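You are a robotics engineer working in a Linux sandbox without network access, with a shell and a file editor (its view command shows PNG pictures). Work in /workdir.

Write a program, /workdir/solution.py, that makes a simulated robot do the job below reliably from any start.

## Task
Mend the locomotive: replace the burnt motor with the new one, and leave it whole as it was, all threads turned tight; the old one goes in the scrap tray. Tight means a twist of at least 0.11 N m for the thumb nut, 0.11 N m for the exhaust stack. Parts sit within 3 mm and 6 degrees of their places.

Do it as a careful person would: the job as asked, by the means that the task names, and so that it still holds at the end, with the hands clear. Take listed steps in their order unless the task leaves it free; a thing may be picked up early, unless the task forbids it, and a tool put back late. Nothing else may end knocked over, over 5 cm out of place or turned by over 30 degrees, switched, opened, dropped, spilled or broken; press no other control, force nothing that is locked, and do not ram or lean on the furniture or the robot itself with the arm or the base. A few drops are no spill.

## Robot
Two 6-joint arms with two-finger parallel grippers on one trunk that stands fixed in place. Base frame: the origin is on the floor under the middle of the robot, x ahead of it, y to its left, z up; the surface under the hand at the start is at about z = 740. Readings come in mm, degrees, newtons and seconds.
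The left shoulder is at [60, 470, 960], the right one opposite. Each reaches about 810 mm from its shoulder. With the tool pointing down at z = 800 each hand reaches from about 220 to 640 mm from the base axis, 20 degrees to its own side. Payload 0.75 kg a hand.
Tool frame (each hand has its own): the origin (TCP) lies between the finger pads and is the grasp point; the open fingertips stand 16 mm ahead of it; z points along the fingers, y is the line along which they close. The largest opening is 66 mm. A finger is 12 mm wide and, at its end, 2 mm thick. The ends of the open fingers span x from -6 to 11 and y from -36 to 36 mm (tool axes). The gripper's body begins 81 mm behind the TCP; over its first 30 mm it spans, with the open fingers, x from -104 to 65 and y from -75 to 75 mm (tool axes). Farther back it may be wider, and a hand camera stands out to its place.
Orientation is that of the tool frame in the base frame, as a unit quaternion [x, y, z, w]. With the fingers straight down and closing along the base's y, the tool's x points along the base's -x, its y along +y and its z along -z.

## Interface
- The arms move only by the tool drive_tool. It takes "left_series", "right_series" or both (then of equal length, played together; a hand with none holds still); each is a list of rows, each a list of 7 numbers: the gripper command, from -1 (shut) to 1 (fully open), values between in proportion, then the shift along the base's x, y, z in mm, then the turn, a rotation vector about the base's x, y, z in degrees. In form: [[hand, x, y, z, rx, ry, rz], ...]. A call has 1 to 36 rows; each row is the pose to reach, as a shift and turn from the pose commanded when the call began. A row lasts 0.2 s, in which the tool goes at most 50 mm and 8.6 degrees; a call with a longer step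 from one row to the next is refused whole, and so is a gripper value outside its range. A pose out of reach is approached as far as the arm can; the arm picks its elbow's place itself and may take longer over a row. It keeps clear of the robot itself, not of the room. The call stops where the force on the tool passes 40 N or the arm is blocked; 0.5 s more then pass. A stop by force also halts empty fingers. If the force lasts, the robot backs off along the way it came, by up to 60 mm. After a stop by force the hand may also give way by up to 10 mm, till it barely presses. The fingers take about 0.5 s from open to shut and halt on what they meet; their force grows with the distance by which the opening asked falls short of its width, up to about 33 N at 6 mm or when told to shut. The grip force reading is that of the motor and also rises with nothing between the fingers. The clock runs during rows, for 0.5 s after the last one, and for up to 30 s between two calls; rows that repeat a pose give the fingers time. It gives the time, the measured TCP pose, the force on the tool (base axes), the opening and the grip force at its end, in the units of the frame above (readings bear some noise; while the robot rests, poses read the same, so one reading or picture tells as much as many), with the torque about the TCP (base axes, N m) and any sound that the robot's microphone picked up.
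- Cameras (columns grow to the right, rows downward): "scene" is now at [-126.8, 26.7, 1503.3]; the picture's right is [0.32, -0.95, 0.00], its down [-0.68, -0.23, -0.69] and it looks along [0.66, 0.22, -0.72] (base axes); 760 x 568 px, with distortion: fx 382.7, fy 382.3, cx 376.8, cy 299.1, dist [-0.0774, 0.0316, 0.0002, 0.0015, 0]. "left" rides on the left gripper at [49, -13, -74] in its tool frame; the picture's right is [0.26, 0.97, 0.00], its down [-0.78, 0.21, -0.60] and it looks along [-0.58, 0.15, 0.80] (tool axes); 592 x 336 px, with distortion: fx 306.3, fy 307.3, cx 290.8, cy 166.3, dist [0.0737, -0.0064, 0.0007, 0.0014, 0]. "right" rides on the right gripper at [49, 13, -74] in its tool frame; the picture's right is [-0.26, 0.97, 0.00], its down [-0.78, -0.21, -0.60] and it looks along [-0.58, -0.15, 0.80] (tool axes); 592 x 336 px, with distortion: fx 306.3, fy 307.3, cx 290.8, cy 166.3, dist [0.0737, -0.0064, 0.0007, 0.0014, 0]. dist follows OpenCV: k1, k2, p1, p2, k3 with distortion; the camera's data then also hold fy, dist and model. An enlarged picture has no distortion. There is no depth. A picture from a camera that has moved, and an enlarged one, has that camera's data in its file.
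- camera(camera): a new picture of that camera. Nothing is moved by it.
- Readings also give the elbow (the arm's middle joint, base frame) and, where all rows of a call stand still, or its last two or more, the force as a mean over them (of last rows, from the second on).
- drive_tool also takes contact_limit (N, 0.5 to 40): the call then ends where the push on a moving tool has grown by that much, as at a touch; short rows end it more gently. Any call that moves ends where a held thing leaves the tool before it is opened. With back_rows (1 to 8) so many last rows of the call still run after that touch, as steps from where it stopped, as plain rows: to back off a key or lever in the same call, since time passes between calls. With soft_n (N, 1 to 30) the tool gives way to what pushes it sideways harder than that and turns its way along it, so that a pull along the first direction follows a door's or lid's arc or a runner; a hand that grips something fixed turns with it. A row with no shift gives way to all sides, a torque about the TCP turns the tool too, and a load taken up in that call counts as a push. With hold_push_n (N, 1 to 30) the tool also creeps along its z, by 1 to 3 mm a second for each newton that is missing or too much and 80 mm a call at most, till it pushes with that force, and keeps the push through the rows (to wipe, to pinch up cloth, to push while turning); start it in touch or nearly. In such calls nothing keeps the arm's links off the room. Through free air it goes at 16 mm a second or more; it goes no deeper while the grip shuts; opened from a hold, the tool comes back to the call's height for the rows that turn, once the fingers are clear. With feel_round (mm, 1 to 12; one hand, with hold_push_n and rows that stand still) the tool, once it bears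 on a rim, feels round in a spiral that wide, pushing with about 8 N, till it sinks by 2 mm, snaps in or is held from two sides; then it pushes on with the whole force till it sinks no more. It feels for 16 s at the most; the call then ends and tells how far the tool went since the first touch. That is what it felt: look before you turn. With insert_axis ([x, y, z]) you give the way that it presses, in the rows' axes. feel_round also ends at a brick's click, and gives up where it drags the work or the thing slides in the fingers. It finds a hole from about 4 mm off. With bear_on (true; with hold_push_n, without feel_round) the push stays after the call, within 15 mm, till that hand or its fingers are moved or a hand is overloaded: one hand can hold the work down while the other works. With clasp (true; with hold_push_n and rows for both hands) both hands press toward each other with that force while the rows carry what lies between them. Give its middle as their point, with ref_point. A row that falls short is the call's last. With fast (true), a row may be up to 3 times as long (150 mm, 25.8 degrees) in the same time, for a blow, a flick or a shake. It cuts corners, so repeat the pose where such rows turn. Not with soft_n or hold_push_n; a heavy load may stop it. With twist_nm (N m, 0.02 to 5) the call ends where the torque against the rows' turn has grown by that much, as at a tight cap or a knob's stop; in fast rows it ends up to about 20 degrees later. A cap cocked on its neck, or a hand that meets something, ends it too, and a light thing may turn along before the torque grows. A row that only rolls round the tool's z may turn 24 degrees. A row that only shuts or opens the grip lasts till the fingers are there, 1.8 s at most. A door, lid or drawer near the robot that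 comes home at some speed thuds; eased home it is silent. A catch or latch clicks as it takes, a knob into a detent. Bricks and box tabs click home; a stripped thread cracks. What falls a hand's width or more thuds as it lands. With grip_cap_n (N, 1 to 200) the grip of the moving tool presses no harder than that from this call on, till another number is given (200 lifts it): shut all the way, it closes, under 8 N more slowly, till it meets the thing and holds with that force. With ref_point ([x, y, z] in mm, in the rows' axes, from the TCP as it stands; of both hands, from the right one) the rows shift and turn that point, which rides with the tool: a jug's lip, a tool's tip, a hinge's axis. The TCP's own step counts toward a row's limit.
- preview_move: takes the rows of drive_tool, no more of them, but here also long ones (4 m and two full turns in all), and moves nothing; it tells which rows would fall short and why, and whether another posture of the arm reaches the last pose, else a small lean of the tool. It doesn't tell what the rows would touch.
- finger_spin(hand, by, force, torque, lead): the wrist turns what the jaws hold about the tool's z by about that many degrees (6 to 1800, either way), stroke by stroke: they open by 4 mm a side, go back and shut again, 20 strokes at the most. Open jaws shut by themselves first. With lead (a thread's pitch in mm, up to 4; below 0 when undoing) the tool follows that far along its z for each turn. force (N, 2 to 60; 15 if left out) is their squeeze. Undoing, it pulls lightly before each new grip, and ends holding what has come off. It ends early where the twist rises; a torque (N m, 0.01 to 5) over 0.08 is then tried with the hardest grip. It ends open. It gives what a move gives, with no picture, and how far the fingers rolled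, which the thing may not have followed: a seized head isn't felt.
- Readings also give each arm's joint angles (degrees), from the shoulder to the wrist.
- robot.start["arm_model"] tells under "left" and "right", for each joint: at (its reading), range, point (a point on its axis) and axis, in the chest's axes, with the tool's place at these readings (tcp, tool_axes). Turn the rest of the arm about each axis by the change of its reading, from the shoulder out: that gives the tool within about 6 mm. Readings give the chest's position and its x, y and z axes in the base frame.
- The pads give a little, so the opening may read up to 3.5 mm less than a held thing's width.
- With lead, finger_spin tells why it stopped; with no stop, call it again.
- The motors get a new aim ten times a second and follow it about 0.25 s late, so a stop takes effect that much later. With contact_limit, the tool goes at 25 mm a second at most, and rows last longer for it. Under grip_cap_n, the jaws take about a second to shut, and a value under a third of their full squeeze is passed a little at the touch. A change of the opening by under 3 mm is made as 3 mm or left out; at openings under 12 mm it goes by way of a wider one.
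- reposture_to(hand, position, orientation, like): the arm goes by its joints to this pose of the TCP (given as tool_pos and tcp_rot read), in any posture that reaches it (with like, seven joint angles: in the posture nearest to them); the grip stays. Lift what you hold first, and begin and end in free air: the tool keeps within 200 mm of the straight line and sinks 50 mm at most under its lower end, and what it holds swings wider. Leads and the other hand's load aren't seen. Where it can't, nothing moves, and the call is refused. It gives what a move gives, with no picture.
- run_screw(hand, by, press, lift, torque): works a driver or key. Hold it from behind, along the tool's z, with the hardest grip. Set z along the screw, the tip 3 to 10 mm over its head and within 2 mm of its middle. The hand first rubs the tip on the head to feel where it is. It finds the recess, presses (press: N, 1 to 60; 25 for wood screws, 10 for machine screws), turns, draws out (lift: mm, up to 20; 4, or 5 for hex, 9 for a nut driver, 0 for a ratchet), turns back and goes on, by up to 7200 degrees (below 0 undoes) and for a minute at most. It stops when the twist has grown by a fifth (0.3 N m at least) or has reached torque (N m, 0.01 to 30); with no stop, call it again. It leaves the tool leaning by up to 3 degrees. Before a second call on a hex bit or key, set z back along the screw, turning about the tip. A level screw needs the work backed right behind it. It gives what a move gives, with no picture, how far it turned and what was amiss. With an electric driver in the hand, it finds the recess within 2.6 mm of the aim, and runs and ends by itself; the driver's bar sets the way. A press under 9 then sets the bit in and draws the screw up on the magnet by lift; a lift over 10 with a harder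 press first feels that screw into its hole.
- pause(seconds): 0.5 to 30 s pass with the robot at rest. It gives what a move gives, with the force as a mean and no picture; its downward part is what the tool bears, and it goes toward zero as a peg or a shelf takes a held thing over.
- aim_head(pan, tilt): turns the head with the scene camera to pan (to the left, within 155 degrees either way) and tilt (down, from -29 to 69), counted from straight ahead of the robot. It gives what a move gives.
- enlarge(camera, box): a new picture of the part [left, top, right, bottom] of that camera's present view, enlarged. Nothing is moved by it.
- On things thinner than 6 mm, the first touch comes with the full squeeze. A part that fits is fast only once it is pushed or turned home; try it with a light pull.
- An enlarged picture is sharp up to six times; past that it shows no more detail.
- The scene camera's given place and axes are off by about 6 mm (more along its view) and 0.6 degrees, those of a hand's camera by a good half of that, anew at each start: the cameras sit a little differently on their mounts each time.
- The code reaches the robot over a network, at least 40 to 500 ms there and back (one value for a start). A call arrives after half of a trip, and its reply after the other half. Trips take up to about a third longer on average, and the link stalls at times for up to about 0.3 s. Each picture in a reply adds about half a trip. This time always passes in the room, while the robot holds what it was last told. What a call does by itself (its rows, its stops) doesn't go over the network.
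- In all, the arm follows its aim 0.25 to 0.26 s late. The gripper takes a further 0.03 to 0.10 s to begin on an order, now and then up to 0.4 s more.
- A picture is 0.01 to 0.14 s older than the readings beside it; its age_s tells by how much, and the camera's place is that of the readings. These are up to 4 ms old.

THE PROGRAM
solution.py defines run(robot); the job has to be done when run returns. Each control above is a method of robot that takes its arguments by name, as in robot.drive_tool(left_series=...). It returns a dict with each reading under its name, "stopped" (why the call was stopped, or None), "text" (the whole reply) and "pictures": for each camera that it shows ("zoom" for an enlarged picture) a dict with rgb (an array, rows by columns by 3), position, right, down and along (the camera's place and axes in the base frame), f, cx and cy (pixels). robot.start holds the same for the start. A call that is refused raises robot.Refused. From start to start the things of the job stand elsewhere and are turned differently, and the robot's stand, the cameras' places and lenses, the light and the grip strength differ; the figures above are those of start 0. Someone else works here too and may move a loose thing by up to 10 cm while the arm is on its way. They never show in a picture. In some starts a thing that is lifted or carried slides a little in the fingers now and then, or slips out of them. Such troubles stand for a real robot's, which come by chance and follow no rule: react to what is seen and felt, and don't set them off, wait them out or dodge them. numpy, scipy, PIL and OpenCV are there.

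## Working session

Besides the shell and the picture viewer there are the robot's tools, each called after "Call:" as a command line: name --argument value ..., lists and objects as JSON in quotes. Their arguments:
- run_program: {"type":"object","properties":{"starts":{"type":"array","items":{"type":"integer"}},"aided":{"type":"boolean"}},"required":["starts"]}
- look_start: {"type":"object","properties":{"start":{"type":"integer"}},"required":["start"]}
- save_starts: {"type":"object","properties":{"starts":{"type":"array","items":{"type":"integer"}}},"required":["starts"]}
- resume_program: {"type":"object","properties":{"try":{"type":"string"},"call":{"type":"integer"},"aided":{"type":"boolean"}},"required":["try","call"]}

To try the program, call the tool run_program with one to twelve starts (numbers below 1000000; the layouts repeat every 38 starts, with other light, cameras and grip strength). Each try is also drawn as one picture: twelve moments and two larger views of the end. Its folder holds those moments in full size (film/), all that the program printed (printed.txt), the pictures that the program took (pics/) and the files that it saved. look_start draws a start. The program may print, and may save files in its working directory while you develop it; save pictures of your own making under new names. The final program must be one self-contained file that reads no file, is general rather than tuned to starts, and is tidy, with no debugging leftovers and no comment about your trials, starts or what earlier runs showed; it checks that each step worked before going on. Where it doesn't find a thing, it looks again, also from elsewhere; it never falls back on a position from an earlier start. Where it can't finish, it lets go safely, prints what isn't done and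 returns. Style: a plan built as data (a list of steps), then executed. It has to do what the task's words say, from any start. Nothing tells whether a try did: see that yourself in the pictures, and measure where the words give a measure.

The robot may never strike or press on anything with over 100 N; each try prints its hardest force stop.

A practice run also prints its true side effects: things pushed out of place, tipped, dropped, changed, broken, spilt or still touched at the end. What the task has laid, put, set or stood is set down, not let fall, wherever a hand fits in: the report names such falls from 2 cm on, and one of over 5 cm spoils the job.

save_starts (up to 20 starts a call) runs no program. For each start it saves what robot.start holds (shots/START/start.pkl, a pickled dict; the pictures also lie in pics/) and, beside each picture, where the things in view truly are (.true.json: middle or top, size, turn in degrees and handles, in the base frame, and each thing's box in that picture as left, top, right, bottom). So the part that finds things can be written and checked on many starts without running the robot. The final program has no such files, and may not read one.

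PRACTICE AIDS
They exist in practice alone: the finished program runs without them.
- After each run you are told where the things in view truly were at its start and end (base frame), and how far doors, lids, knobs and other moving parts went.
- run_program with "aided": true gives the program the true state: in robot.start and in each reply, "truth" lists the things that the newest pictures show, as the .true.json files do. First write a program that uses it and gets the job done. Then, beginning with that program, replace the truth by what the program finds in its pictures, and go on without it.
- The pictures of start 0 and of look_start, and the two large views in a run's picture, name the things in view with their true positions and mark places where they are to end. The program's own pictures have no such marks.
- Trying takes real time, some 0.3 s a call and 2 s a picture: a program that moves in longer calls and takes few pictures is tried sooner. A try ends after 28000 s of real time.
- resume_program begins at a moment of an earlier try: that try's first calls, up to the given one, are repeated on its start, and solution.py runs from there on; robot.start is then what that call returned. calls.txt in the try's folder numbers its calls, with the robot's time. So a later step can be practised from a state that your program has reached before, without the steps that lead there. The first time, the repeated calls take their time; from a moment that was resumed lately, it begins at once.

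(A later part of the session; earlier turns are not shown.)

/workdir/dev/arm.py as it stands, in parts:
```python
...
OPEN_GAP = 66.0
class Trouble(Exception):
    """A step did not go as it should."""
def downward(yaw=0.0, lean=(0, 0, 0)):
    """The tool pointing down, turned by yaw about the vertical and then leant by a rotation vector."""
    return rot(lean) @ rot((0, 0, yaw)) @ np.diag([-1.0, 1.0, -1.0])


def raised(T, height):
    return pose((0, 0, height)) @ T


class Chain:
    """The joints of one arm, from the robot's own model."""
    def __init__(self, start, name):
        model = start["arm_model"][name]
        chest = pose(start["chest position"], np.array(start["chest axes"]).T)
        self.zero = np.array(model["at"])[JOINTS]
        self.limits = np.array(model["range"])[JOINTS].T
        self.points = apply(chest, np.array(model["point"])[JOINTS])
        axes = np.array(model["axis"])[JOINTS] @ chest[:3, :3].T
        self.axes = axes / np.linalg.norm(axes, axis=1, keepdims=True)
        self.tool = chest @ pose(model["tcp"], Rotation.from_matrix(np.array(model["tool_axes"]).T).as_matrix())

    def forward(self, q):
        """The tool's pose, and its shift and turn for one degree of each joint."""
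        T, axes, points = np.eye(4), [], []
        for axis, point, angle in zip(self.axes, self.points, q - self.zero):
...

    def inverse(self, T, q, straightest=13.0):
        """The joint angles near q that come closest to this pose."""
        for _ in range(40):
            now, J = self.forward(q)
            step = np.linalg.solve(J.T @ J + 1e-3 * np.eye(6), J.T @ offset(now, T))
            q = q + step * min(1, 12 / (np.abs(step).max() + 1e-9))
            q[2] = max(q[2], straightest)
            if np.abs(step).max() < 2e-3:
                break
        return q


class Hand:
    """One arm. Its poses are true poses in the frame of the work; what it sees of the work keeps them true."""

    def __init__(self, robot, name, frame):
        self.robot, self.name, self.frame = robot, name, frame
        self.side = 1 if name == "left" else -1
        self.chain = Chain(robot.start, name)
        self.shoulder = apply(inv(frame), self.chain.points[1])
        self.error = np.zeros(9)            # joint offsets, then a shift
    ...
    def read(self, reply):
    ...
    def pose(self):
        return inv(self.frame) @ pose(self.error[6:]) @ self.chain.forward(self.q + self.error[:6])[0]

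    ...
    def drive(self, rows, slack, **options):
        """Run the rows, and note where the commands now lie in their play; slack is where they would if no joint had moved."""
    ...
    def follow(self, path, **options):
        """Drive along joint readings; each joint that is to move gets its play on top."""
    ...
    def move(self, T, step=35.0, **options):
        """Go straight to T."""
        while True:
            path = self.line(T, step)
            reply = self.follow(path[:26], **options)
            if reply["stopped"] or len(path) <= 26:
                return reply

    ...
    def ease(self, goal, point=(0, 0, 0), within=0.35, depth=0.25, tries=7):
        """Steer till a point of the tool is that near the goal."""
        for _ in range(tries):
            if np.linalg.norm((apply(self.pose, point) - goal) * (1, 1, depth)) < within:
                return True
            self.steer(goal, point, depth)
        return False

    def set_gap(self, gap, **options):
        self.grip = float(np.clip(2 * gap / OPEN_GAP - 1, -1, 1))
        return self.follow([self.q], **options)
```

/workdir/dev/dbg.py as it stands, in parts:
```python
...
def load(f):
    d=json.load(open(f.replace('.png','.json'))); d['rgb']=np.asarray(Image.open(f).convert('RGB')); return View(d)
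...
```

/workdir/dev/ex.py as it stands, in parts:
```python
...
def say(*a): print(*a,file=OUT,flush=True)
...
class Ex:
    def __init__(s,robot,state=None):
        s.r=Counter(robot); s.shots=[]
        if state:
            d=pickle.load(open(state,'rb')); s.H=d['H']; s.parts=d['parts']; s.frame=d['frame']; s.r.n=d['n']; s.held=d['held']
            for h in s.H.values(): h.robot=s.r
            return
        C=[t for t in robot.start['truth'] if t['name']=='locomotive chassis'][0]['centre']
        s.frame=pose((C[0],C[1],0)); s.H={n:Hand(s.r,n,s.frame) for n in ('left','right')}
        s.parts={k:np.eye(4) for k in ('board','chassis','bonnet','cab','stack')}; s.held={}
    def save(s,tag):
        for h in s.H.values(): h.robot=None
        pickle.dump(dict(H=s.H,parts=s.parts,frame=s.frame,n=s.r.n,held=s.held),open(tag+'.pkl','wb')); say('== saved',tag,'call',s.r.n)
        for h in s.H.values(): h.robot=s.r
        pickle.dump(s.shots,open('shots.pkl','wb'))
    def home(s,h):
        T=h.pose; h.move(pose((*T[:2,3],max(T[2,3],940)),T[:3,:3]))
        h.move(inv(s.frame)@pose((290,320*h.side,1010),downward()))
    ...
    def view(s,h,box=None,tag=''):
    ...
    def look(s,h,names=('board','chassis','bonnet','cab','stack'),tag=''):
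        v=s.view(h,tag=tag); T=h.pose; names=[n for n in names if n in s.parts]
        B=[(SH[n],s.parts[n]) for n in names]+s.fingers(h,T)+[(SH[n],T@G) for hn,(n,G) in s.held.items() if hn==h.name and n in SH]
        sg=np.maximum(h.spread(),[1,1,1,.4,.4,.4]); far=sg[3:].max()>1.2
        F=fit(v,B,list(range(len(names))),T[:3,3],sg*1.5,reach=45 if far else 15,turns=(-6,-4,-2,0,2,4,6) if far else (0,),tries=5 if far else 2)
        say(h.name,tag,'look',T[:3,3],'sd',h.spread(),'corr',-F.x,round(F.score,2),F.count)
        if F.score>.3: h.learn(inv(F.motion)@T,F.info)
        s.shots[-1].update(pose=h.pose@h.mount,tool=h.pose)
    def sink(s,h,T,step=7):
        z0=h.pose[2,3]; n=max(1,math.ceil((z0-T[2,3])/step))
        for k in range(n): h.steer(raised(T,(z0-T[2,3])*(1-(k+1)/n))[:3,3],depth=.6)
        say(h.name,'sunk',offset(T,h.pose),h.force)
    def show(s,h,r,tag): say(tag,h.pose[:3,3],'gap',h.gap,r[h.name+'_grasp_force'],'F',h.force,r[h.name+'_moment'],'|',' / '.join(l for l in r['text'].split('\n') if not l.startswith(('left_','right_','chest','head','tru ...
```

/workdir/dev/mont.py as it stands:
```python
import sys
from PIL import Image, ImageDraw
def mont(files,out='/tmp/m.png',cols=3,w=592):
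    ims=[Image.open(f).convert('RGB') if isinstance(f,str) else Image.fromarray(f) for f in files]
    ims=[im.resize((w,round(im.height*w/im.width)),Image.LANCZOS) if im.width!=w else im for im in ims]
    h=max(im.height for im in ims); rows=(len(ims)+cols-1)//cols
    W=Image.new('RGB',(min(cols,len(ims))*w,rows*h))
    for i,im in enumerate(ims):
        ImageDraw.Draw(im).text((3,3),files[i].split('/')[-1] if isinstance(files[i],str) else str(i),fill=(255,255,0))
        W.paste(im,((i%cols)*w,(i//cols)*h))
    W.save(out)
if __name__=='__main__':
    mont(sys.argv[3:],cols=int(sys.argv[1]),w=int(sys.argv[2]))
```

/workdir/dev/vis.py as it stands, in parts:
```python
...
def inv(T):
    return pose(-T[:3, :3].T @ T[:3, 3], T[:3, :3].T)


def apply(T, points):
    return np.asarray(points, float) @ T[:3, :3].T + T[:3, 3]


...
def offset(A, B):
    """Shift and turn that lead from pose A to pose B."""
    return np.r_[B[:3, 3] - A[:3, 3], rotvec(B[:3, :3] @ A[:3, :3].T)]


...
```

View /tmp/m.png

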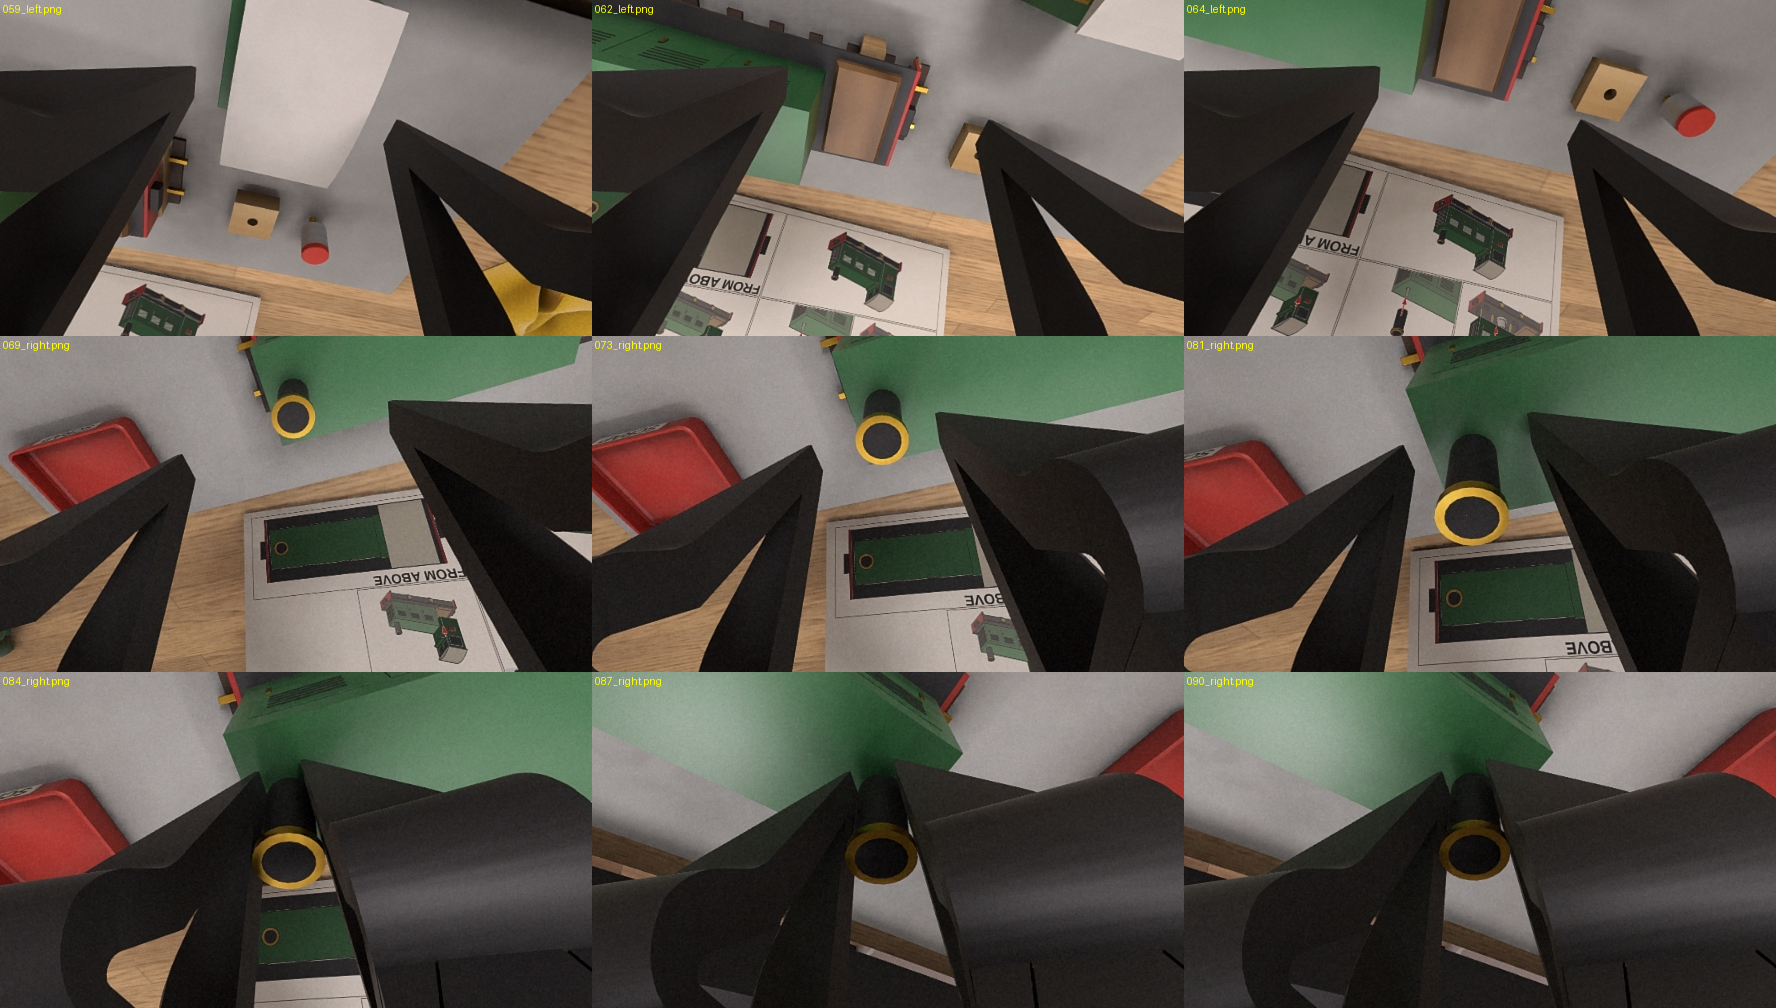

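```bash
cd /workdir; tail -7 runs/016_start11/calls.txt; cat > solution.py <<'EOF'
import sys; sys.path.insert(0,'/workdir/dev')
from ex import *
def run(robot):
    e=Ex(robot,'/workdir/runs/016_start11/b.pkl'); L,R=e.H['left'],e.H['right']
    R.set_gap(30); S=pose((0,-86,876),downward()); R.move(S); R.ease(S[:3,3]); e.look(R); R.ease(S[:3,3]); e.show(R,R.reply,'centred')
    for kw in (dict(by=-60,lead=-1),dict(by=-180,lead=-1),dict(by=180,lead=1,torque=.05),dict(by=-360),dict(by=-360,lead=-1)):
        r=e.r.finger_spin(hand='right',force=30,**kw); R.read(r); e.show(R,r,str(kw)); say(r['time'],r['right_joint angles']); r=e.r.camera(camera='right'); say([t for t in r['truth'] if 'stack' in t['name']])
EOF
```

```text
66 87.0 s camera
67 88.7 s drive_tool
68 89.0 s camera
69 122.0 s finger_spin
70 122.3 s camera
71 143.7 s finger_spin
72 144.1 s camera
```

Call:
resume_program --try "runs/016_start11" --call 68 --aided true

```text
start 11: the program ran to its end; ended at 354 s after 27 calls; force stops 0; side effects: none; picture: runs/017_start11/film.png
truly, at the start (base frame, mm): new motor middle [407.0, 303.0, 774.0], turned -78.0 degrees; engine bonnet middle [385.0, 27.0, 825.0], turned -90.0 degrees; locomotive cab middle [385.0, 123.0, 846.0], turned -90.0 degrees; exhaust stack middle [385.0, -31.0, 872.0], turned -90.0 degrees; scrap tray top [435.0, -235.0, 756.0], turned 90.0 degrees; locomotive chassis middle [385.0, 55.0, 814.0], turned -90.0 degrees; locomotive project board middle [350.0, 55.0, 760.0], turned -90.0 degrees; scrap tray middle [435.0, -235.0, 763.0], turned -90.0 degrees; locomotive leaflet middle [644.0, 68.0, 873.0], turned -96.0 degrees
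truly, at the end (base frame, mm): new motor middle [407.0, 303.0, 774.0], turned -78.0 degrees; engine bonnet middle [385.0, 27.0, 825.0], turned -90.0 degrees; locomotive cab middle [247.0, 233.0, 804.0], turned -91.0 degrees; exhaust stack middle [384.0, -31.0, 873.0], turned -70.0 degrees; scrap tray top [435.0, -235.0, 756.0], turned 90.0 degrees; locomotive chassis middle [385.0, 55.0, 814.0], turned -90.0 degrees; locomotive project board middle [350.0, 55.0, 760.0], turned -90.0 degrees; scrap tray middle [435.0, -235.0, 763.0], turned -90.0 degrees; locomotive leaflet middle [644.0, 68.0, 873.0], turned -96.0 degrees; duster middle [480.0, 613.0, 757.0], its own corners [[500.0, 625.0, 741.0], [548.0, 683.0, 741.0], [475.0, 665.0, 743.0], [454.0, 510.0, 742.0]], 33% lying open
```

```bash
cd /workdir; d=$(ls -d runs/017*); cat $d/out.txt | cut -c1-330
```

```text
right  look [  1.24 -85.76 878.31] sd [0.73 0.66 0.86 0.13 0.12 0.15] corr [ 0.46  0.12  0.64 -0.06 -0.07 -0.11] 0.63 331
centred [  0.54 -85.47 877.46] gap 29.5 0.0 F [-6.6 -7.8 -1.2] [0.07, -0.08, -0.07] | right joints allow a turn about the tool's z of: [120.0, -220.0]
{'by': -60, 'lead': -1} [  2.15 -84.37 878.76] gap 24.8 0.0 F [0.2 1.7 0.2] [0.05, 0.03, -0.01] | fingers rolled: -60.0 / strokes: 1
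115.7 [53.6, 44.2, 0.0, 56.4, -0.6, 78.6, -7.1]
[{'name': 'exhaust stack', 'centre': [386.0, -31.0, 873.0], 'size': [19.0, 19.0, 33.0], 'yaw': -30.0, 'tilt': 0, 'foot_top_z': [856.0, 889.0]}]
{'by': -180, 'lead': -1} [  1.05 -83.99 872.92] gap 65.9 0.1 F [-0.3 -1.  -0.1] [0.05, 0.06, 0.03] | fingers rolled: -143.0 / strokes: 5
188.7 [54.1, 44.4, 0.0, 57.0, -1.6, 77.8, -175.3]
[{'name': 'exhaust stack', 'centre': [384.0, -31.0, 873.0], 'size': [19.0, 19.0, 33.0], 'yaw': 119.0, 'tilt': 0, 'foot_top_z': [856.0, 889.0]}]
   STOP finger_spin the arm has no room for the strokes
{'by': 180, 'lead': 1, 'torque': 0.05} [ -1.35 -85.09 873.24] gap 14.0 32.5 F [-2.2 -2.7  0.4] [0.09, 0.01, 0.09] | fingers rolled: 173.0 / strokes: 6 / stopped: the arm has no room for the strokes
230.4 [54.1, 43.7, 0.0, 58.4, -1.1, 77.0, 119.1]
[{'name': 'exhaust stack', 'centre': [384.0, -32.0, 873.0], 'size': [19.0, 19.0, 33.0], 'yaw': -50.0, 'tilt': 0, 'foot_top_z': [856.0, 889.0]}]
   STOP finger_spin the arm has no room for the strokes
{'by': -360} [ -1.06 -85.79 874.62] gap 14.4 32.8 F [4.4 6.5 1.3] [0.0, 0.12, -0.09] | fingers rolled: -308.0 / strokes: 7 / stopped: the arm has no room for the strokes
283.2 [54.2, 44.3, 0.0, 57.0, -1.8, 78.7, -124.0]
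[{'name': 'exhaust stack', 'centre': [384.0, -31.0, 873.0], 'size': [19.0, 19.0, 33.0], 'yaw': -108.0, 'tilt': 0, 'foot_top_z': [857.0, 890.0]}]
{'by': -360, 'lead': -1} [  0.32 -84.4  874.58] gap 65.9 0.0 F [-2.8 -4.4 -0.1] [-0.06, 0.0, 0.05] | fingers rolled: -33.0 / strokes: 4
353.0 [54.5, 45.7, 0.0, 54.4, -2.7, 80.9, -175.2]
[{'name': 'exhaust stack', 'centre': [384.0, -31.0, 873.0], 'size': [19.0, 19.0, 33.0], 'yaw': -70.0, 'tilt': 0, 'foot_top_z': [857.0, 890.0]}]
```

```bash
cd /workdir
python3 - <<'EOF'
s=open('/workdir/dev/arm.py').read()
s=s.replace('''    def set_gap(self, gap, **options):
        self.grip = float(np.clip(2 * gap / OPEN_GAP - 1, -1, 1))
        return self.follow([self.q], **options)
''','''    def roll_to(self, angle, step=8.0, **options):
        """Turn the last joint alone, to this reading."""
        while True:
            count = math.ceil(abs(angle - self.q[5]) / step + 1e-9)
            path = [np.r_[self.q[:5], self.q[5] + (angle - self.q[5]) * (k + 1) / count] for k in range(min(count, 33))]
            reply = self.follow(path, **options)
            if reply["stopped"] or count <= 33:
                return reply

    def set_gap(self, gap, **options):
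        self.grip = float(np.clip(2 * gap / OPEN_GAP - 1, -1, 1))
        return self.drive([np.zeros(6)], self.slack, **options)
''')
open('/workdir/dev/arm.py','w').write(s)
EOF
cat > solution.py <<'EOF'
import sys; sys.path.insert(0,'/workdir/dev')
from ex import *
def run(robot):
    e=Ex(robot,'/workdir/runs/016_start11/b.pkl'); L,R=e.H['left'],e.H['right']
    S=pose((0,-86,877),downward())
    for k in range(7):
        R.set_gap(30); R.roll_to(130); R.ease(S[:3,3],within=.5); e.show(R,R.reply,'centred')
        R.set_gap(0); r=R.roll_to(-130); e.show(R,r,'stroke'); r=e.r.camera(camera='right'); say(R.q,[(t['centre'],t['yaw'],t['tilt'],t['foot_top_z']) for t in r['truth'] if 'stack' in t['name'] or 'bonnet' in t['name']])
    e.save('c')
EOF
```

```text
(no output)
```

Call:
resume_program --try "runs/016_start11" --call 68 --aided true

```text
start 11: the program ran to its end; ended at 256 s after 69 calls; force stops 0; side effects: lo stack is still touched; picture: runs/018_start11/film.png
truly, at the start (base frame, mm): new motor middle [407.0, 303.0, 774.0], turned -78.0 degrees; engine bonnet middle [385.0, 27.0, 825.0], turned -90.0 degrees; locomotive cab middle [385.0, 123.0, 846.0], turned -90.0 degrees; exhaust stack middle [385.0, -31.0, 872.0], turned -90.0 degrees; scrap tray top [435.0, -235.0, 756.0], turned 90.0 degrees; locomotive chassis middle [385.0, 55.0, 814.0], turned -90.0 degrees; locomotive project board middle [350.0, 55.0, 760.0], turned -90.0 degrees; scrap tray middle [435.0, -235.0, 763.0], turned -90.0 degrees; locomotive leaflet middle [644.0, 68.0, 873.0], turned -96.0 degrees
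truly, at the end (base frame, mm): new motor middle [407.0, 303.0, 774.0], turned -78.0 degrees; engine bonnet middle [385.0, 26.0, 825.0], turned -90.0 degrees; locomotive cab middle [247.0, 233.0, 804.0], turned -91.0 degrees; exhaust stack middle [384.0, -31.0, 877.0], turned -62.0 degrees; scrap tray top [435.0, -235.0, 756.0], turned 90.0 degrees; locomotive chassis middle [385.0, 55.0, 814.0], turned -90.0 degrees; locomotive project board middle [350.0, 55.0, 760.0], turned -90.0 degrees; scrap tray middle [435.0, -235.0, 763.0], turned -90.0 degrees; locomotive leaflet middle [644.0, 68.0, 873.0], turned -96.0 degrees; duster middle [480.0, 613.0, 757.0], its own corners [[500.0, 625.0, 741.0], [548.0, 683.0, 741.0], [475.0, 665.0, 743.0], [454.0, 510.0, 742.0]], 33% lying open
```

```bash
cd /workdir; d=$(ls -d runs/018*); cat $d/out.txt | sed 's/| right joints.*//' | cut -c1-330
```

```text
centred [  0.27 -86.37 876.82] gap 29.5 0.1 F [ 8.5 11.2 -0.1] [-0.06, -0.03, 0.1] 
stroke [ -1.33 -85.08 877.51] gap 14.0 33.5 F [ 4.3  6.5 -0.6] [0.21, -0.32, -0.08] 
[  54.25   46.     53.14   -1.71   82.69 -129.9 ] [([384.0, 27.0, 826.0], -90.0, 1, [794.0, 857.0]), ([384.0, -31.0, 874.0], 161.0, 1, [858.0, 891.0])]
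centred [ -0.12 -86.07 875.71] gap 29.9 0.0 F [-0.1  0.4  0.1] [-0.05, 0.05, 0.02] 
stroke [  0.27 -85.88 876.6 ] gap 14.0 33.2 F [0.6 1.5 1. ] [0.22, -0.05, -0.12] 
[  54.1    45.98   53.35   -1.8    82.35 -129.81] [([386.0, 26.0, 825.0], -90.0, 1, [794.0, 857.0]), ([386.0, -32.0, 874.0], 69.0, 1, [857.0, 890.0])]
centred [  0.26 -86.28 876.62] gap 29.9 0.1 F [6.7 6.7 0.3] [0.02, 0.02, 0.06] 
stroke [ -2.12 -86.16 877.14] gap 14.0 33.0 F [-6.7 -9.8  0. ] [0.13, -0.18, -0.03] 
[  53.97   45.06   54.93   -0.94   81.21 -130.29] [([384.0, 26.0, 825.0], -90.0, 0, [794.0, 856.0]), ([384.0, -32.0, 874.0], -24.0, 0, [858.0, 891.0])]
centred [  0.27 -86.19 877.8 ] gap 30.2 0.0 F [-4.9 -7.9 -0.8] [-0.11, -0.03, 0.08] 
stroke [ -0.12 -85.59 877.5 ] gap 14.4 33.0 F [1.6 1.2 2.1] [0.15, 0.18, -0.14] 
[  54.17   45.16   54.69   -1.88   81.01 -129.91] [([386.0, 26.0, 825.0], -90.0, 0, [794.0, 856.0]), ([386.0, -31.0, 875.0], -120.0, 0, [858.0, 891.0])]
centred [ -0.13 -86.28 876.9 ] gap 30.6 0.1 F [-5.4 -6.7 -0.9] [-0.06, 0.02, 0.08] 
stroke [  0.77 -84.49 878.39] gap 14.8 32.9 F [1.1 0.5 3.3] [0.12, 0.11, -0.12] 
[  54.22   45.86   53.22   -2.01   82.16 -129.53] [([386.0, 27.0, 826.0], -90.0, 1, [794.0, 857.0]), ([386.0, -30.0, 876.0], 140.0, 1, [859.0, 893.0])]
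centred [  0.27 -85.78 877.4 ] gap 29.9 0.0 F [-5.5 -7.  -1.8] [0.04, -0.04, 0.05] 
stroke [  0.17 -84.89 878.89] gap 14.8 33.5 F [2.2 2.2 0.9] [-0.08, 0.04, -0.12] 
[  54.28   45.98   52.9    -2.11   82.7  -129.65] [([385.0, 26.0, 825.0], -90.0, 0, [794.0, 856.0]), ([386.0, -30.0, 876.0], 37.0, 3, [859.0, 893.0])]
centred [  0.26 -86.39 876.69] gap 29.5 0.1 F [ 7.8 10.6 -0.1] [-0.03, 0.07, 0.05] 
stroke [ -2.24 -86.09 878.69] gap 14.0 32.9 F [-1.  -2.  -1.9] [0.05, 0.03, -0.05] 
[  54.44   45.6    53.65   -2.19   82.61 -130.  ] [([385.0, 26.0, 825.0], -90.0, 0, [794.0, 856.0]), ([384.0, -31.0, 877.0], -62.0, 3, [860.0, 894.0])]
== saved c call 137
```

```bash
cd /workdir; cat > solution.py <<'EOF'
import sys; sys.path.insert(0,'/workdir/dev')
from ex import *
def run(robot):
    e=Ex(robot,'/workdir/runs/018_start11/c.pkl'); L,R=e.H['left'],e.H['right']
    del e.parts['stack']
    for d in (8,22):
        r=R.move(raised(R.pose,d),step=4); e.show(R,r,'lift')
    R.roll_to(54); e.look(R,tag='stack held')
    R.move(pose((-25,-70,915),downward())); e.look(R,tag='stack held'); e.view(R,[200,0,400,113],tag='stud')
    P=pose((-110,-200,752+18.5),downward()); R.move(raised(P,140)); R.move(raised(P,12)); e.sink(R,raised(P,-1.5),4); R.set_gap(40); R.move(raised(P,60),step=10); e.view(R,tag='stack parked')
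    R.set_gap(66); R.move(pose((-40,-86,930),downward())); e.look(R,tag='stud'); R.move(pose((0,-86,890),downward())); e.look(R,tag='stud'); e.view(R,[200,0,400,113],tag='stud')
    B=pose((0,-32,846),downward(90)); R.move(raised(B,70)); e.look(R,tag='bonnet'); R.move(raised(B,36)); e.look(R,tag='bonnet'); R.ease(raised(B,30)[:3,3],within=.6); e.sink(R,B)
    r=R.set_gap(0); e.show(R,r,'grip'); e.look(R,tag='grip bonnet'); B=R.pose; e.held['right']=('bonnet',inv(B)); del e.parts['bonnet']
    for d in (6,15,40,85):
        r=R.move(raised(B,d),step=5); e.show(R,r,'lift'); e.view(R,tag='bonnet up')
    P=pose((-135,-30,-42)); R.move(raised(P@B,127)); R.move(raised(P@B,10)); e.sink(R,raised(P@B,-1.5),4)
    e.parts['bonnet']=R.pose@e.held.pop('right')[1]; R.set_gap(66); R.move(raised(R.pose,100),step=10)
    e.save('d')
    for yaw,p in ((0,(-60,-30,900)),(0,(-20,-30,890)),(0,(10,-30,900)),(90,(0,-80,900)),(90,(0,-30,890)),(-90,(0,20,900)),(-90,(0,-30,890)),(45,(-30,-60,890)),(-45,(-30,10,890))):
        R.move(pose(p,downward(yaw))); e.look(R,('board','chassis'),tag='inside')
        if p[0]==-20 or p[1]==-80: e.view(R,[180,0,430,141],tag='inside')
    e.home(R); r=e.r.enlarge(camera='scene',box=[350,320,480,417]); say(*r['truth'],sep='\n') if 0 else [say(t) for t in r['truth']]
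    e.save('e')
EOF
```

```text
(no output)
```

Call:
resume_program --try "runs/018_start11" --call 137 --aided true

```text
start 11: the program crashed; ended at 381 s after 86 calls; force stops 1, the hardest at 43 N; side effects: none; picture: runs/019_start11/film.png
truly, at the start (base frame, mm): new motor middle [407.0, 303.0, 774.0], turned -78.0 degrees; engine bonnet middle [385.0, 27.0, 825.0], turned -90.0 degrees; locomotive cab middle [385.0, 123.0, 846.0], turned -90.0 degrees; exhaust stack middle [385.0, -31.0, 872.0], turned -90.0 degrees; scrap tray top [435.0, -235.0, 756.0], turned 90.0 degrees; locomotive chassis middle [385.0, 55.0, 814.0], turned -90.0 degrees; locomotive project board middle [350.0, 55.0, 760.0], turned -90.0 degrees; scrap tray middle [435.0, -235.0, 763.0], turned -90.0 degrees; locomotive leaflet middle [644.0, 68.0, 873.0], turned -96.0 degrees
truly, at the end (base frame, mm): new motor middle [390.0, 280.0, 764.0], turned -36.0 degrees; ballast weight middle [311.0, -4.0, 831.0], turned -97.0 degrees; engine bonnet middle [202.0, -24.0, 783.0], turned -91.0 degrees; locomotive cab middle [214.0, 201.0, 804.0], turned -92.0 degrees; thumb nut middle [314.0, 28.0, 842.0], turned -112.0 degrees; thumb nut middle [307.0, -36.0, 842.0], turned -98.0 degrees; burnt motor middle [315.0, -5.0, 804.0], turned -96.0 degrees; scrap tray top [351.0, -282.0, 756.0], turned 85.0 degrees; locomotive chassis middle [315.0, 10.0, 816.0], turned -96.0 degrees; locomotive project board middle [285.0, 12.0, 760.0], turned -96.0 degrees; locomotive leaflet middle [644.0, 68.0, 873.0], turned -96.0 degrees; scrap tray middle [351.0, -282.0, 763.0], turned -95.0 degrees; duster middle [480.0, 613.0, 757.0], its own corners [[500.0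, 625.0, 741.0], [548.0, 683.0, 741.0], [475.0, 665.0, 743.0], [454.0, 510.0, 742.0]], 33% lying open
Traceback (most recent call last):
  File "solution.py", line 20, in run
    R.move(pose(p,downward(yaw))); e.look(R,('board','chassis'),tag='inside')
    ~~~~~~^^^^^^^^^^^^^^^^^^^^^^^
  File "/workdir/dev/arm.py", line 161, in move
    reply = self.follow(path[:26], **options)
  File "/workdir/dev/arm.py", line 143, in follow
    reply = self.drive(rows, at - self.q + slack, **options)
  File "/workdir/dev/arm.py", line 121, in drive
    reply = self.robot.drive_tool(**{self.name + "_series": [[self.grip, *map(float, row)] for row in rows]}, **options)
  File "/workdir/dev/ex.py", line 13, in f
    r=getattr(s.r,name)(**kw); s.n+=1
Refused: the rows must be a list of 1 to 36 entries
```

```bash
cd /workdir; d=$(ls -d runs/019*); cat $d/out.txt | sed 's/| right joints.*//' | cut -c1-230; ls $d/pics/*.png | wc -l;  python3 dev/mont.py 3 592 $(ls $d/pics/*.png | grep -v /000_ | tail -26 | head -14)
```

```text
lift [ -1.42 -84.66 889.99] gap 14.0 32.7 F [-1.4 -1.3 -4.8] [0.02, -0.08, -0.07] 
lift [ -0.71 -84.02 911.29] gap 14.0 33.2 F [ 0.9  1.8 -3.7] [0.07, 0.0, -0.07] 
right stack held look [ -0.8  -82.31 923.42] sd [8.04 7.1  9.48 1.19 1.01 1.11] corr [ 1.12  0.94  0.67 -0.11  0.18  0.08] 0.52 133
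right stack held look [-25.76 -68.24 907.88] sd [1.31 1.05 1.99 0.25 0.4  0.39] corr [-0.2   0.35  0.11 -0.21 -0.06 -0.01] 0.64 309
right sunk [-0.12  0.5   1.72 -0.71  0.67 -0.36] [-4.4 -5.9  6.2]
right stud look [-39.51 -87.71 929.78] sd [3.66 3.19 4.24 0.56 0.47 0.52] corr [ 0.02 -0.32 -0.26  0.03  0.   -0.03] 0.64 463
right stud look [ -0.11 -85.99 889.45] sd [1.14 1.18 1.43 0.21 0.18 0.2 ] corr [ 0.37  0.22  0.56  0.08 -0.01 -0.12] 0.62 212
right bonnet look [-13.91 -53.24 871.63] sd [2.39 2.24 2.56 0.36 0.29 0.33] corr [ 0.98  2.65  3.69  0.86 -0.5   0.26] 0.61 469
right bonnet look [ -0.62 -31.61 879.54] sd [1.56 1.36 1.8  0.27 0.2  0.22] corr [-2.49 -3.23 -4.57 -0.48  0.17 -0.26] 0.59 521
right sunk [ 1.21  1.63  2.01  0.21 -0.24  0.07] [1.  1.4 2. ]
grip [ -0.   -30.29 846.82] gap 51.1 33.0 F [ -7.9 -11.7   0.4] [0.15, -0.1, -0.02] 
right grip bonnet look [  0.22 -30.1  847.04] sd [1.29 1.18 1.49 0.22 0.17 0.18] corr [-0.43 -0.26 -0.62 -0.08 -0.37 -0.3 ] 0.71 437
lift [ -1.06 -31.39 849.43] gap 51.1 32.0 F [ -8.1 -12.2  -1.4] [0.06, -0.08, -0.05] 
lift [  0.3  -31.31 855.83] gap 51.1 33.0 F [ 6.3 10.  -0.7] [-0.02, -0.02, 0.02] 
lift [  0.44 -30.93 892.41] gap 51.1 33.1 F [-2.5 -5.1  0.3] [0.03, -0.07, 0.0] 
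lift [-30.09 -79.36 862.43] gap 51.1 33.1 F [11.6 15.9 12.7] [0.14, -0.46, 0.15] 
   STOP drive_tool stopped in row 4 (right hand): the force on the tool passed its limit at 43 N (the readings are from after the stop); the commanded pose is now the measured one
   STOP drive_tool stopped in row 8 (right hand): the arm was blocked; the commanded pose is now the measured one
right sunk [ 27.69  -1.27  82.08   5.23 -13.76  -6.56] [15.9 -7.8 31.3]
== saved d call 210
right inside look [-61.23 -29.65 899.38] sd [4.54 3.69 5.13 0.67 0.5  0.59] corr [ 3.63  2.01  0.82  0.04 -0.04  0.22] 0.05 577
right inside look [-18.54 -30.95 889.7 ] sd [4.76 3.91 5.51 0.69 0.55 0.62] corr [-2.72 -0.06 -1.64 -0.13  0.05  0.14] 0.06 367
right inside look [-28.76 -76.61 825.68] sd [4.8  4.14 5.4  0.73 0.61 0.64] corr [ 2.2  -1.29  7.03  0.05 -0.1   0.11] 0.04 510
right inside look [ -1.48 -85.99 887.45] sd [5.25 4.76 6.12 0.77 0.65 0.72] corr [-10.96  -3.08  -5.72  -0.35   0.53   0.51] 0.04 659
right inside look [ -9.07 -41.4  871.79] sd [5.85 4.89 6.78 0.84 0.69 0.77] corr [ 3.45 -4.94 -6.63 -0.79 -0.19  0.02] 0.02 423
22
```

View /tmp/m.png

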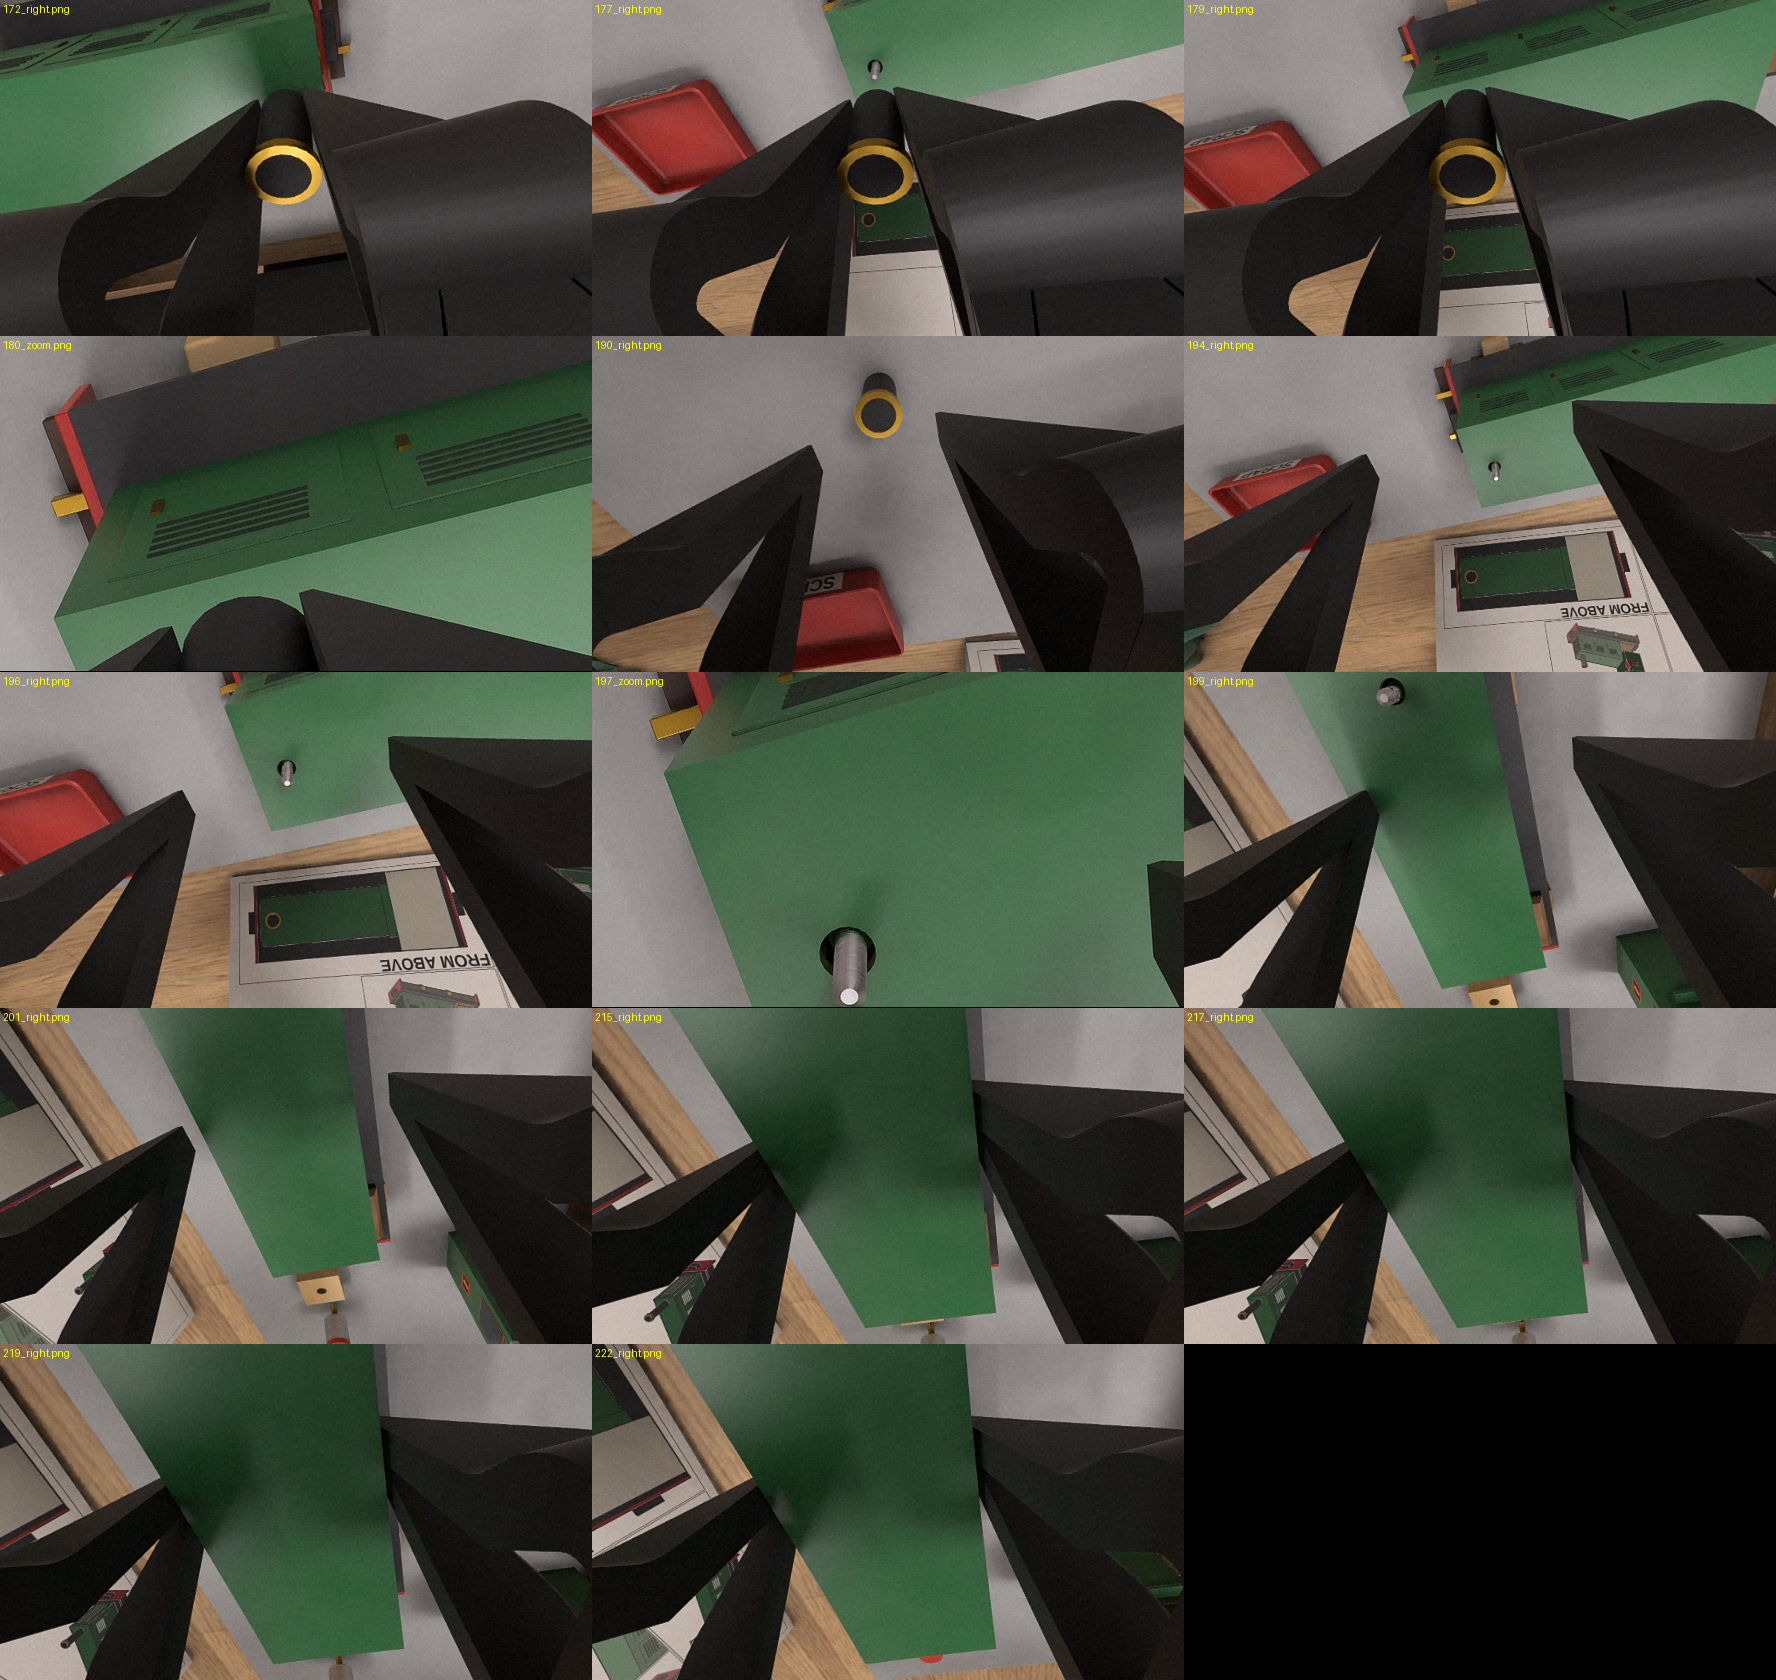

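```bash
cd /workdir; python3 - <<'EOF'
s=open('/workdir/dev/arm.py').read()
a=s.index('    def inverse('); b=s.index('class Hand:')
s=s[:a]+'''    def stretch(self, T):
        """How far the wrist is from the shoulder with the tool at T."""
        return np.linalg.norm(apply(T, self.wrist) - self.points[1])

    def inverse(self, T, q):
        """The joint angles near q for this pose."""
        if self.stretch(T) < self.length - 1:
            for _ in range(40):
                now, J = self.forward(q)
                step = np.linalg.solve(J.T @ J + 1e-3 * np.eye(6), J.T @ offset(now, T))
                q = q + step * min(1, 12 / (np.abs(step).max() + 1e-9))
                q[2] = max(q[2], 14.0)
                if np.abs(step).max() < 2e-3:
                    return q
        raise Trouble("a pose is out of reach")


'''+s[b:]
s=s.replace('''.T).as_matrix())

    def forward''','''.T).as_matrix())
        self.wrist = apply(inv(self.tool), self.points[4])
        self.length = np.linalg.norm(self.points[2] - self.points[1]) + np.linalg.norm(self.points[4] - self.points[2])

    def forward''')
s=s.replace('''            reply = self.follow(path[:26], **options)
            if reply["stopped"] or len(path) <= 26:''','''            reply = self.follow(path[:17], **options)
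            if reply["stopped"] or len(path) <= 17:''')
open('/workdir/dev/arm.py','w').write(s)
s=open('/workdir/dev/ex.py').read()
s=s.replace("for h in s.H.values(): h.robot=s.r\n            return","for h in s.H.values(): h.robot=s.r; h.chain=Chain(pickle.load(open('/workdir/runs/start11.pkl','rb')),h.name)\n            return")
open('/workdir/dev/ex.py','w').write(s)
EOF
cp shots/11/start.pkl runs/start11.pkl
cat > solution.py <<'EOF'
import sys; sys.path.insert(0,'/workdir/dev')
from ex import *
def run(robot):
    e=Ex(robot,'/workdir/runs/018_start11/c.pkl'); L,R=e.H['left'],e.H['right']
    del e.parts['stack']
    R.move(raised(R.pose,30),step=4)
    R.roll_to(54)
    P=pose((-110,-200,752+18.5),downward()); R.move(raised(P,140)); R.move(raised(P,12)); e.sink(R,raised(P,-1.5),4); R.set_gap(40); R.move(raised(P,60),step=10); R.set_gap(66); e.home(R)
    B=pose((0,-32,846),downward(-90)); L.move(pose((0,20,930),downward(-90))); e.look(L,tag='bonnet'); L.move(raised(B,36)); e.look(L,tag='bonnet'); L.ease(raised(B,30)[:3,3],within=.6); e.sink(L,B)
    r=L.set_gap(0); e.show(L,r,'grip'); e.look(L,tag='grip bonnet'); B=L.pose; e.held['left']=('bonnet',inv(B)); del e.parts['bonnet']
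    for d in (6,15,40,85):
        r=L.move(raised(B,d),step=5); e.show(L,r,'lift')
    e.view(L,tag='bonnet up')
    P=pose((-140,10,-42)); L.move(raised(P@B,127)); L.move(raised(P@B,10)); e.sink(L,raised(P@B,-1.5),4)
    e.parts['bonnet']=L.pose@e.held.pop('left')[1]; L.set_gap(66); L.move(raised(L.pose,100),step=10)
    e.save('d')
    for yaw,p in ((0,(-60,-10,900)),(0,(-20,-10,880)),(0,(10,-10,900)),(90,(0,-30,900)),(90,(0,10,885)),(-90,(0,20,880)),(-90,(0,-20,900)),(45,(-30,-40,895)),(-45,(-30,20,880))):
        L.move(pose(p,downward(yaw))); e.look(L,('board','chassis'),tag='inside')
        if p[0]==-20 or p[1]==-30: e.view(L,[160,0,440,158],tag='inside')
    e.home(L); r=e.r.enlarge(camera='scene',box=[350,320,480,417]); [say(t) for t in r['truth']]
    e.save('e')
EOF
```

```text
(no output)
```

Call:
resume_program --try "runs/018_start11" --call 137 --aided true

```text
start 11: the program ran to its end; ended at 466 s after 157 calls; force stops 0; side effects: none; picture: runs/020_start11/film.png
truly, at the start (base frame, mm): new motor middle [407.0, 303.0, 774.0], turned -78.0 degrees; engine bonnet middle [385.0, 27.0, 825.0], turned -90.0 degrees; locomotive cab middle [385.0, 123.0, 846.0], turned -90.0 degrees; exhaust stack middle [385.0, -31.0, 872.0], turned -90.0 degrees; scrap tray top [435.0, -235.0, 756.0], turned 90.0 degrees; locomotive chassis middle [385.0, 55.0, 814.0], turned -90.0 degrees; locomotive project board middle [350.0, 55.0, 760.0], turned -90.0 degrees; scrap tray middle [435.0, -235.0, 763.0], turned -90.0 degrees; locomotive leaflet middle [644.0, 68.0, 873.0], turned -96.0 degrees
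truly, at the end (base frame, mm): new motor middle [407.0, 303.0, 774.0], turned -78.0 degrees; ballast weight middle [385.0, 41.0, 829.0], turned -90.0 degrees; engine bonnet middle [244.0, 37.0, 783.0], turned -90.0 degrees; locomotive cab middle [247.0, 233.0, 804.0], turned -91.0 degrees; thumb nut middle [385.0, 73.0, 840.0], turned -90.0 degrees; thumb nut middle [385.0, 9.0, 840.0], turned -90.0 degrees; exhaust stack middle [275.0, -145.0, 768.0], turned 115.0 degrees; burnt motor middle [385.0, 41.0, 801.0], turned -90.0 degrees; scrap tray top [435.0, -235.0, 756.0], turned 90.0 degrees; scrap tray middle [435.0, -235.0, 763.0], turned -90.0 degrees; locomotive chassis middle [385.0, 55.0, 814.0], turned -90.0 degrees; locomotive project board middle [350.0, 55.0, 760.0], turned -90.0 degrees; green t-shirt middle [551.0, -547.0, 776.0], its own corners (two of the hem, then the upper outer ends) [[631.0, -550.0, 743.0], [556.0, -569.0, 741.0], [533.0, -447.0, 741.0], [611.0, -618.0, 743.0]], the middle of its top edge [458.0, -493.0, 742.0], 17% lying open; duster middle [480.0, 613.0, 757.0], its own corners [[500.0, 625.0, 741.0], [548.0, 683.0, 741.0], [475.0, 665.0, 743.0], [454.0, 510.0, 742.0]], 33% lying open
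```

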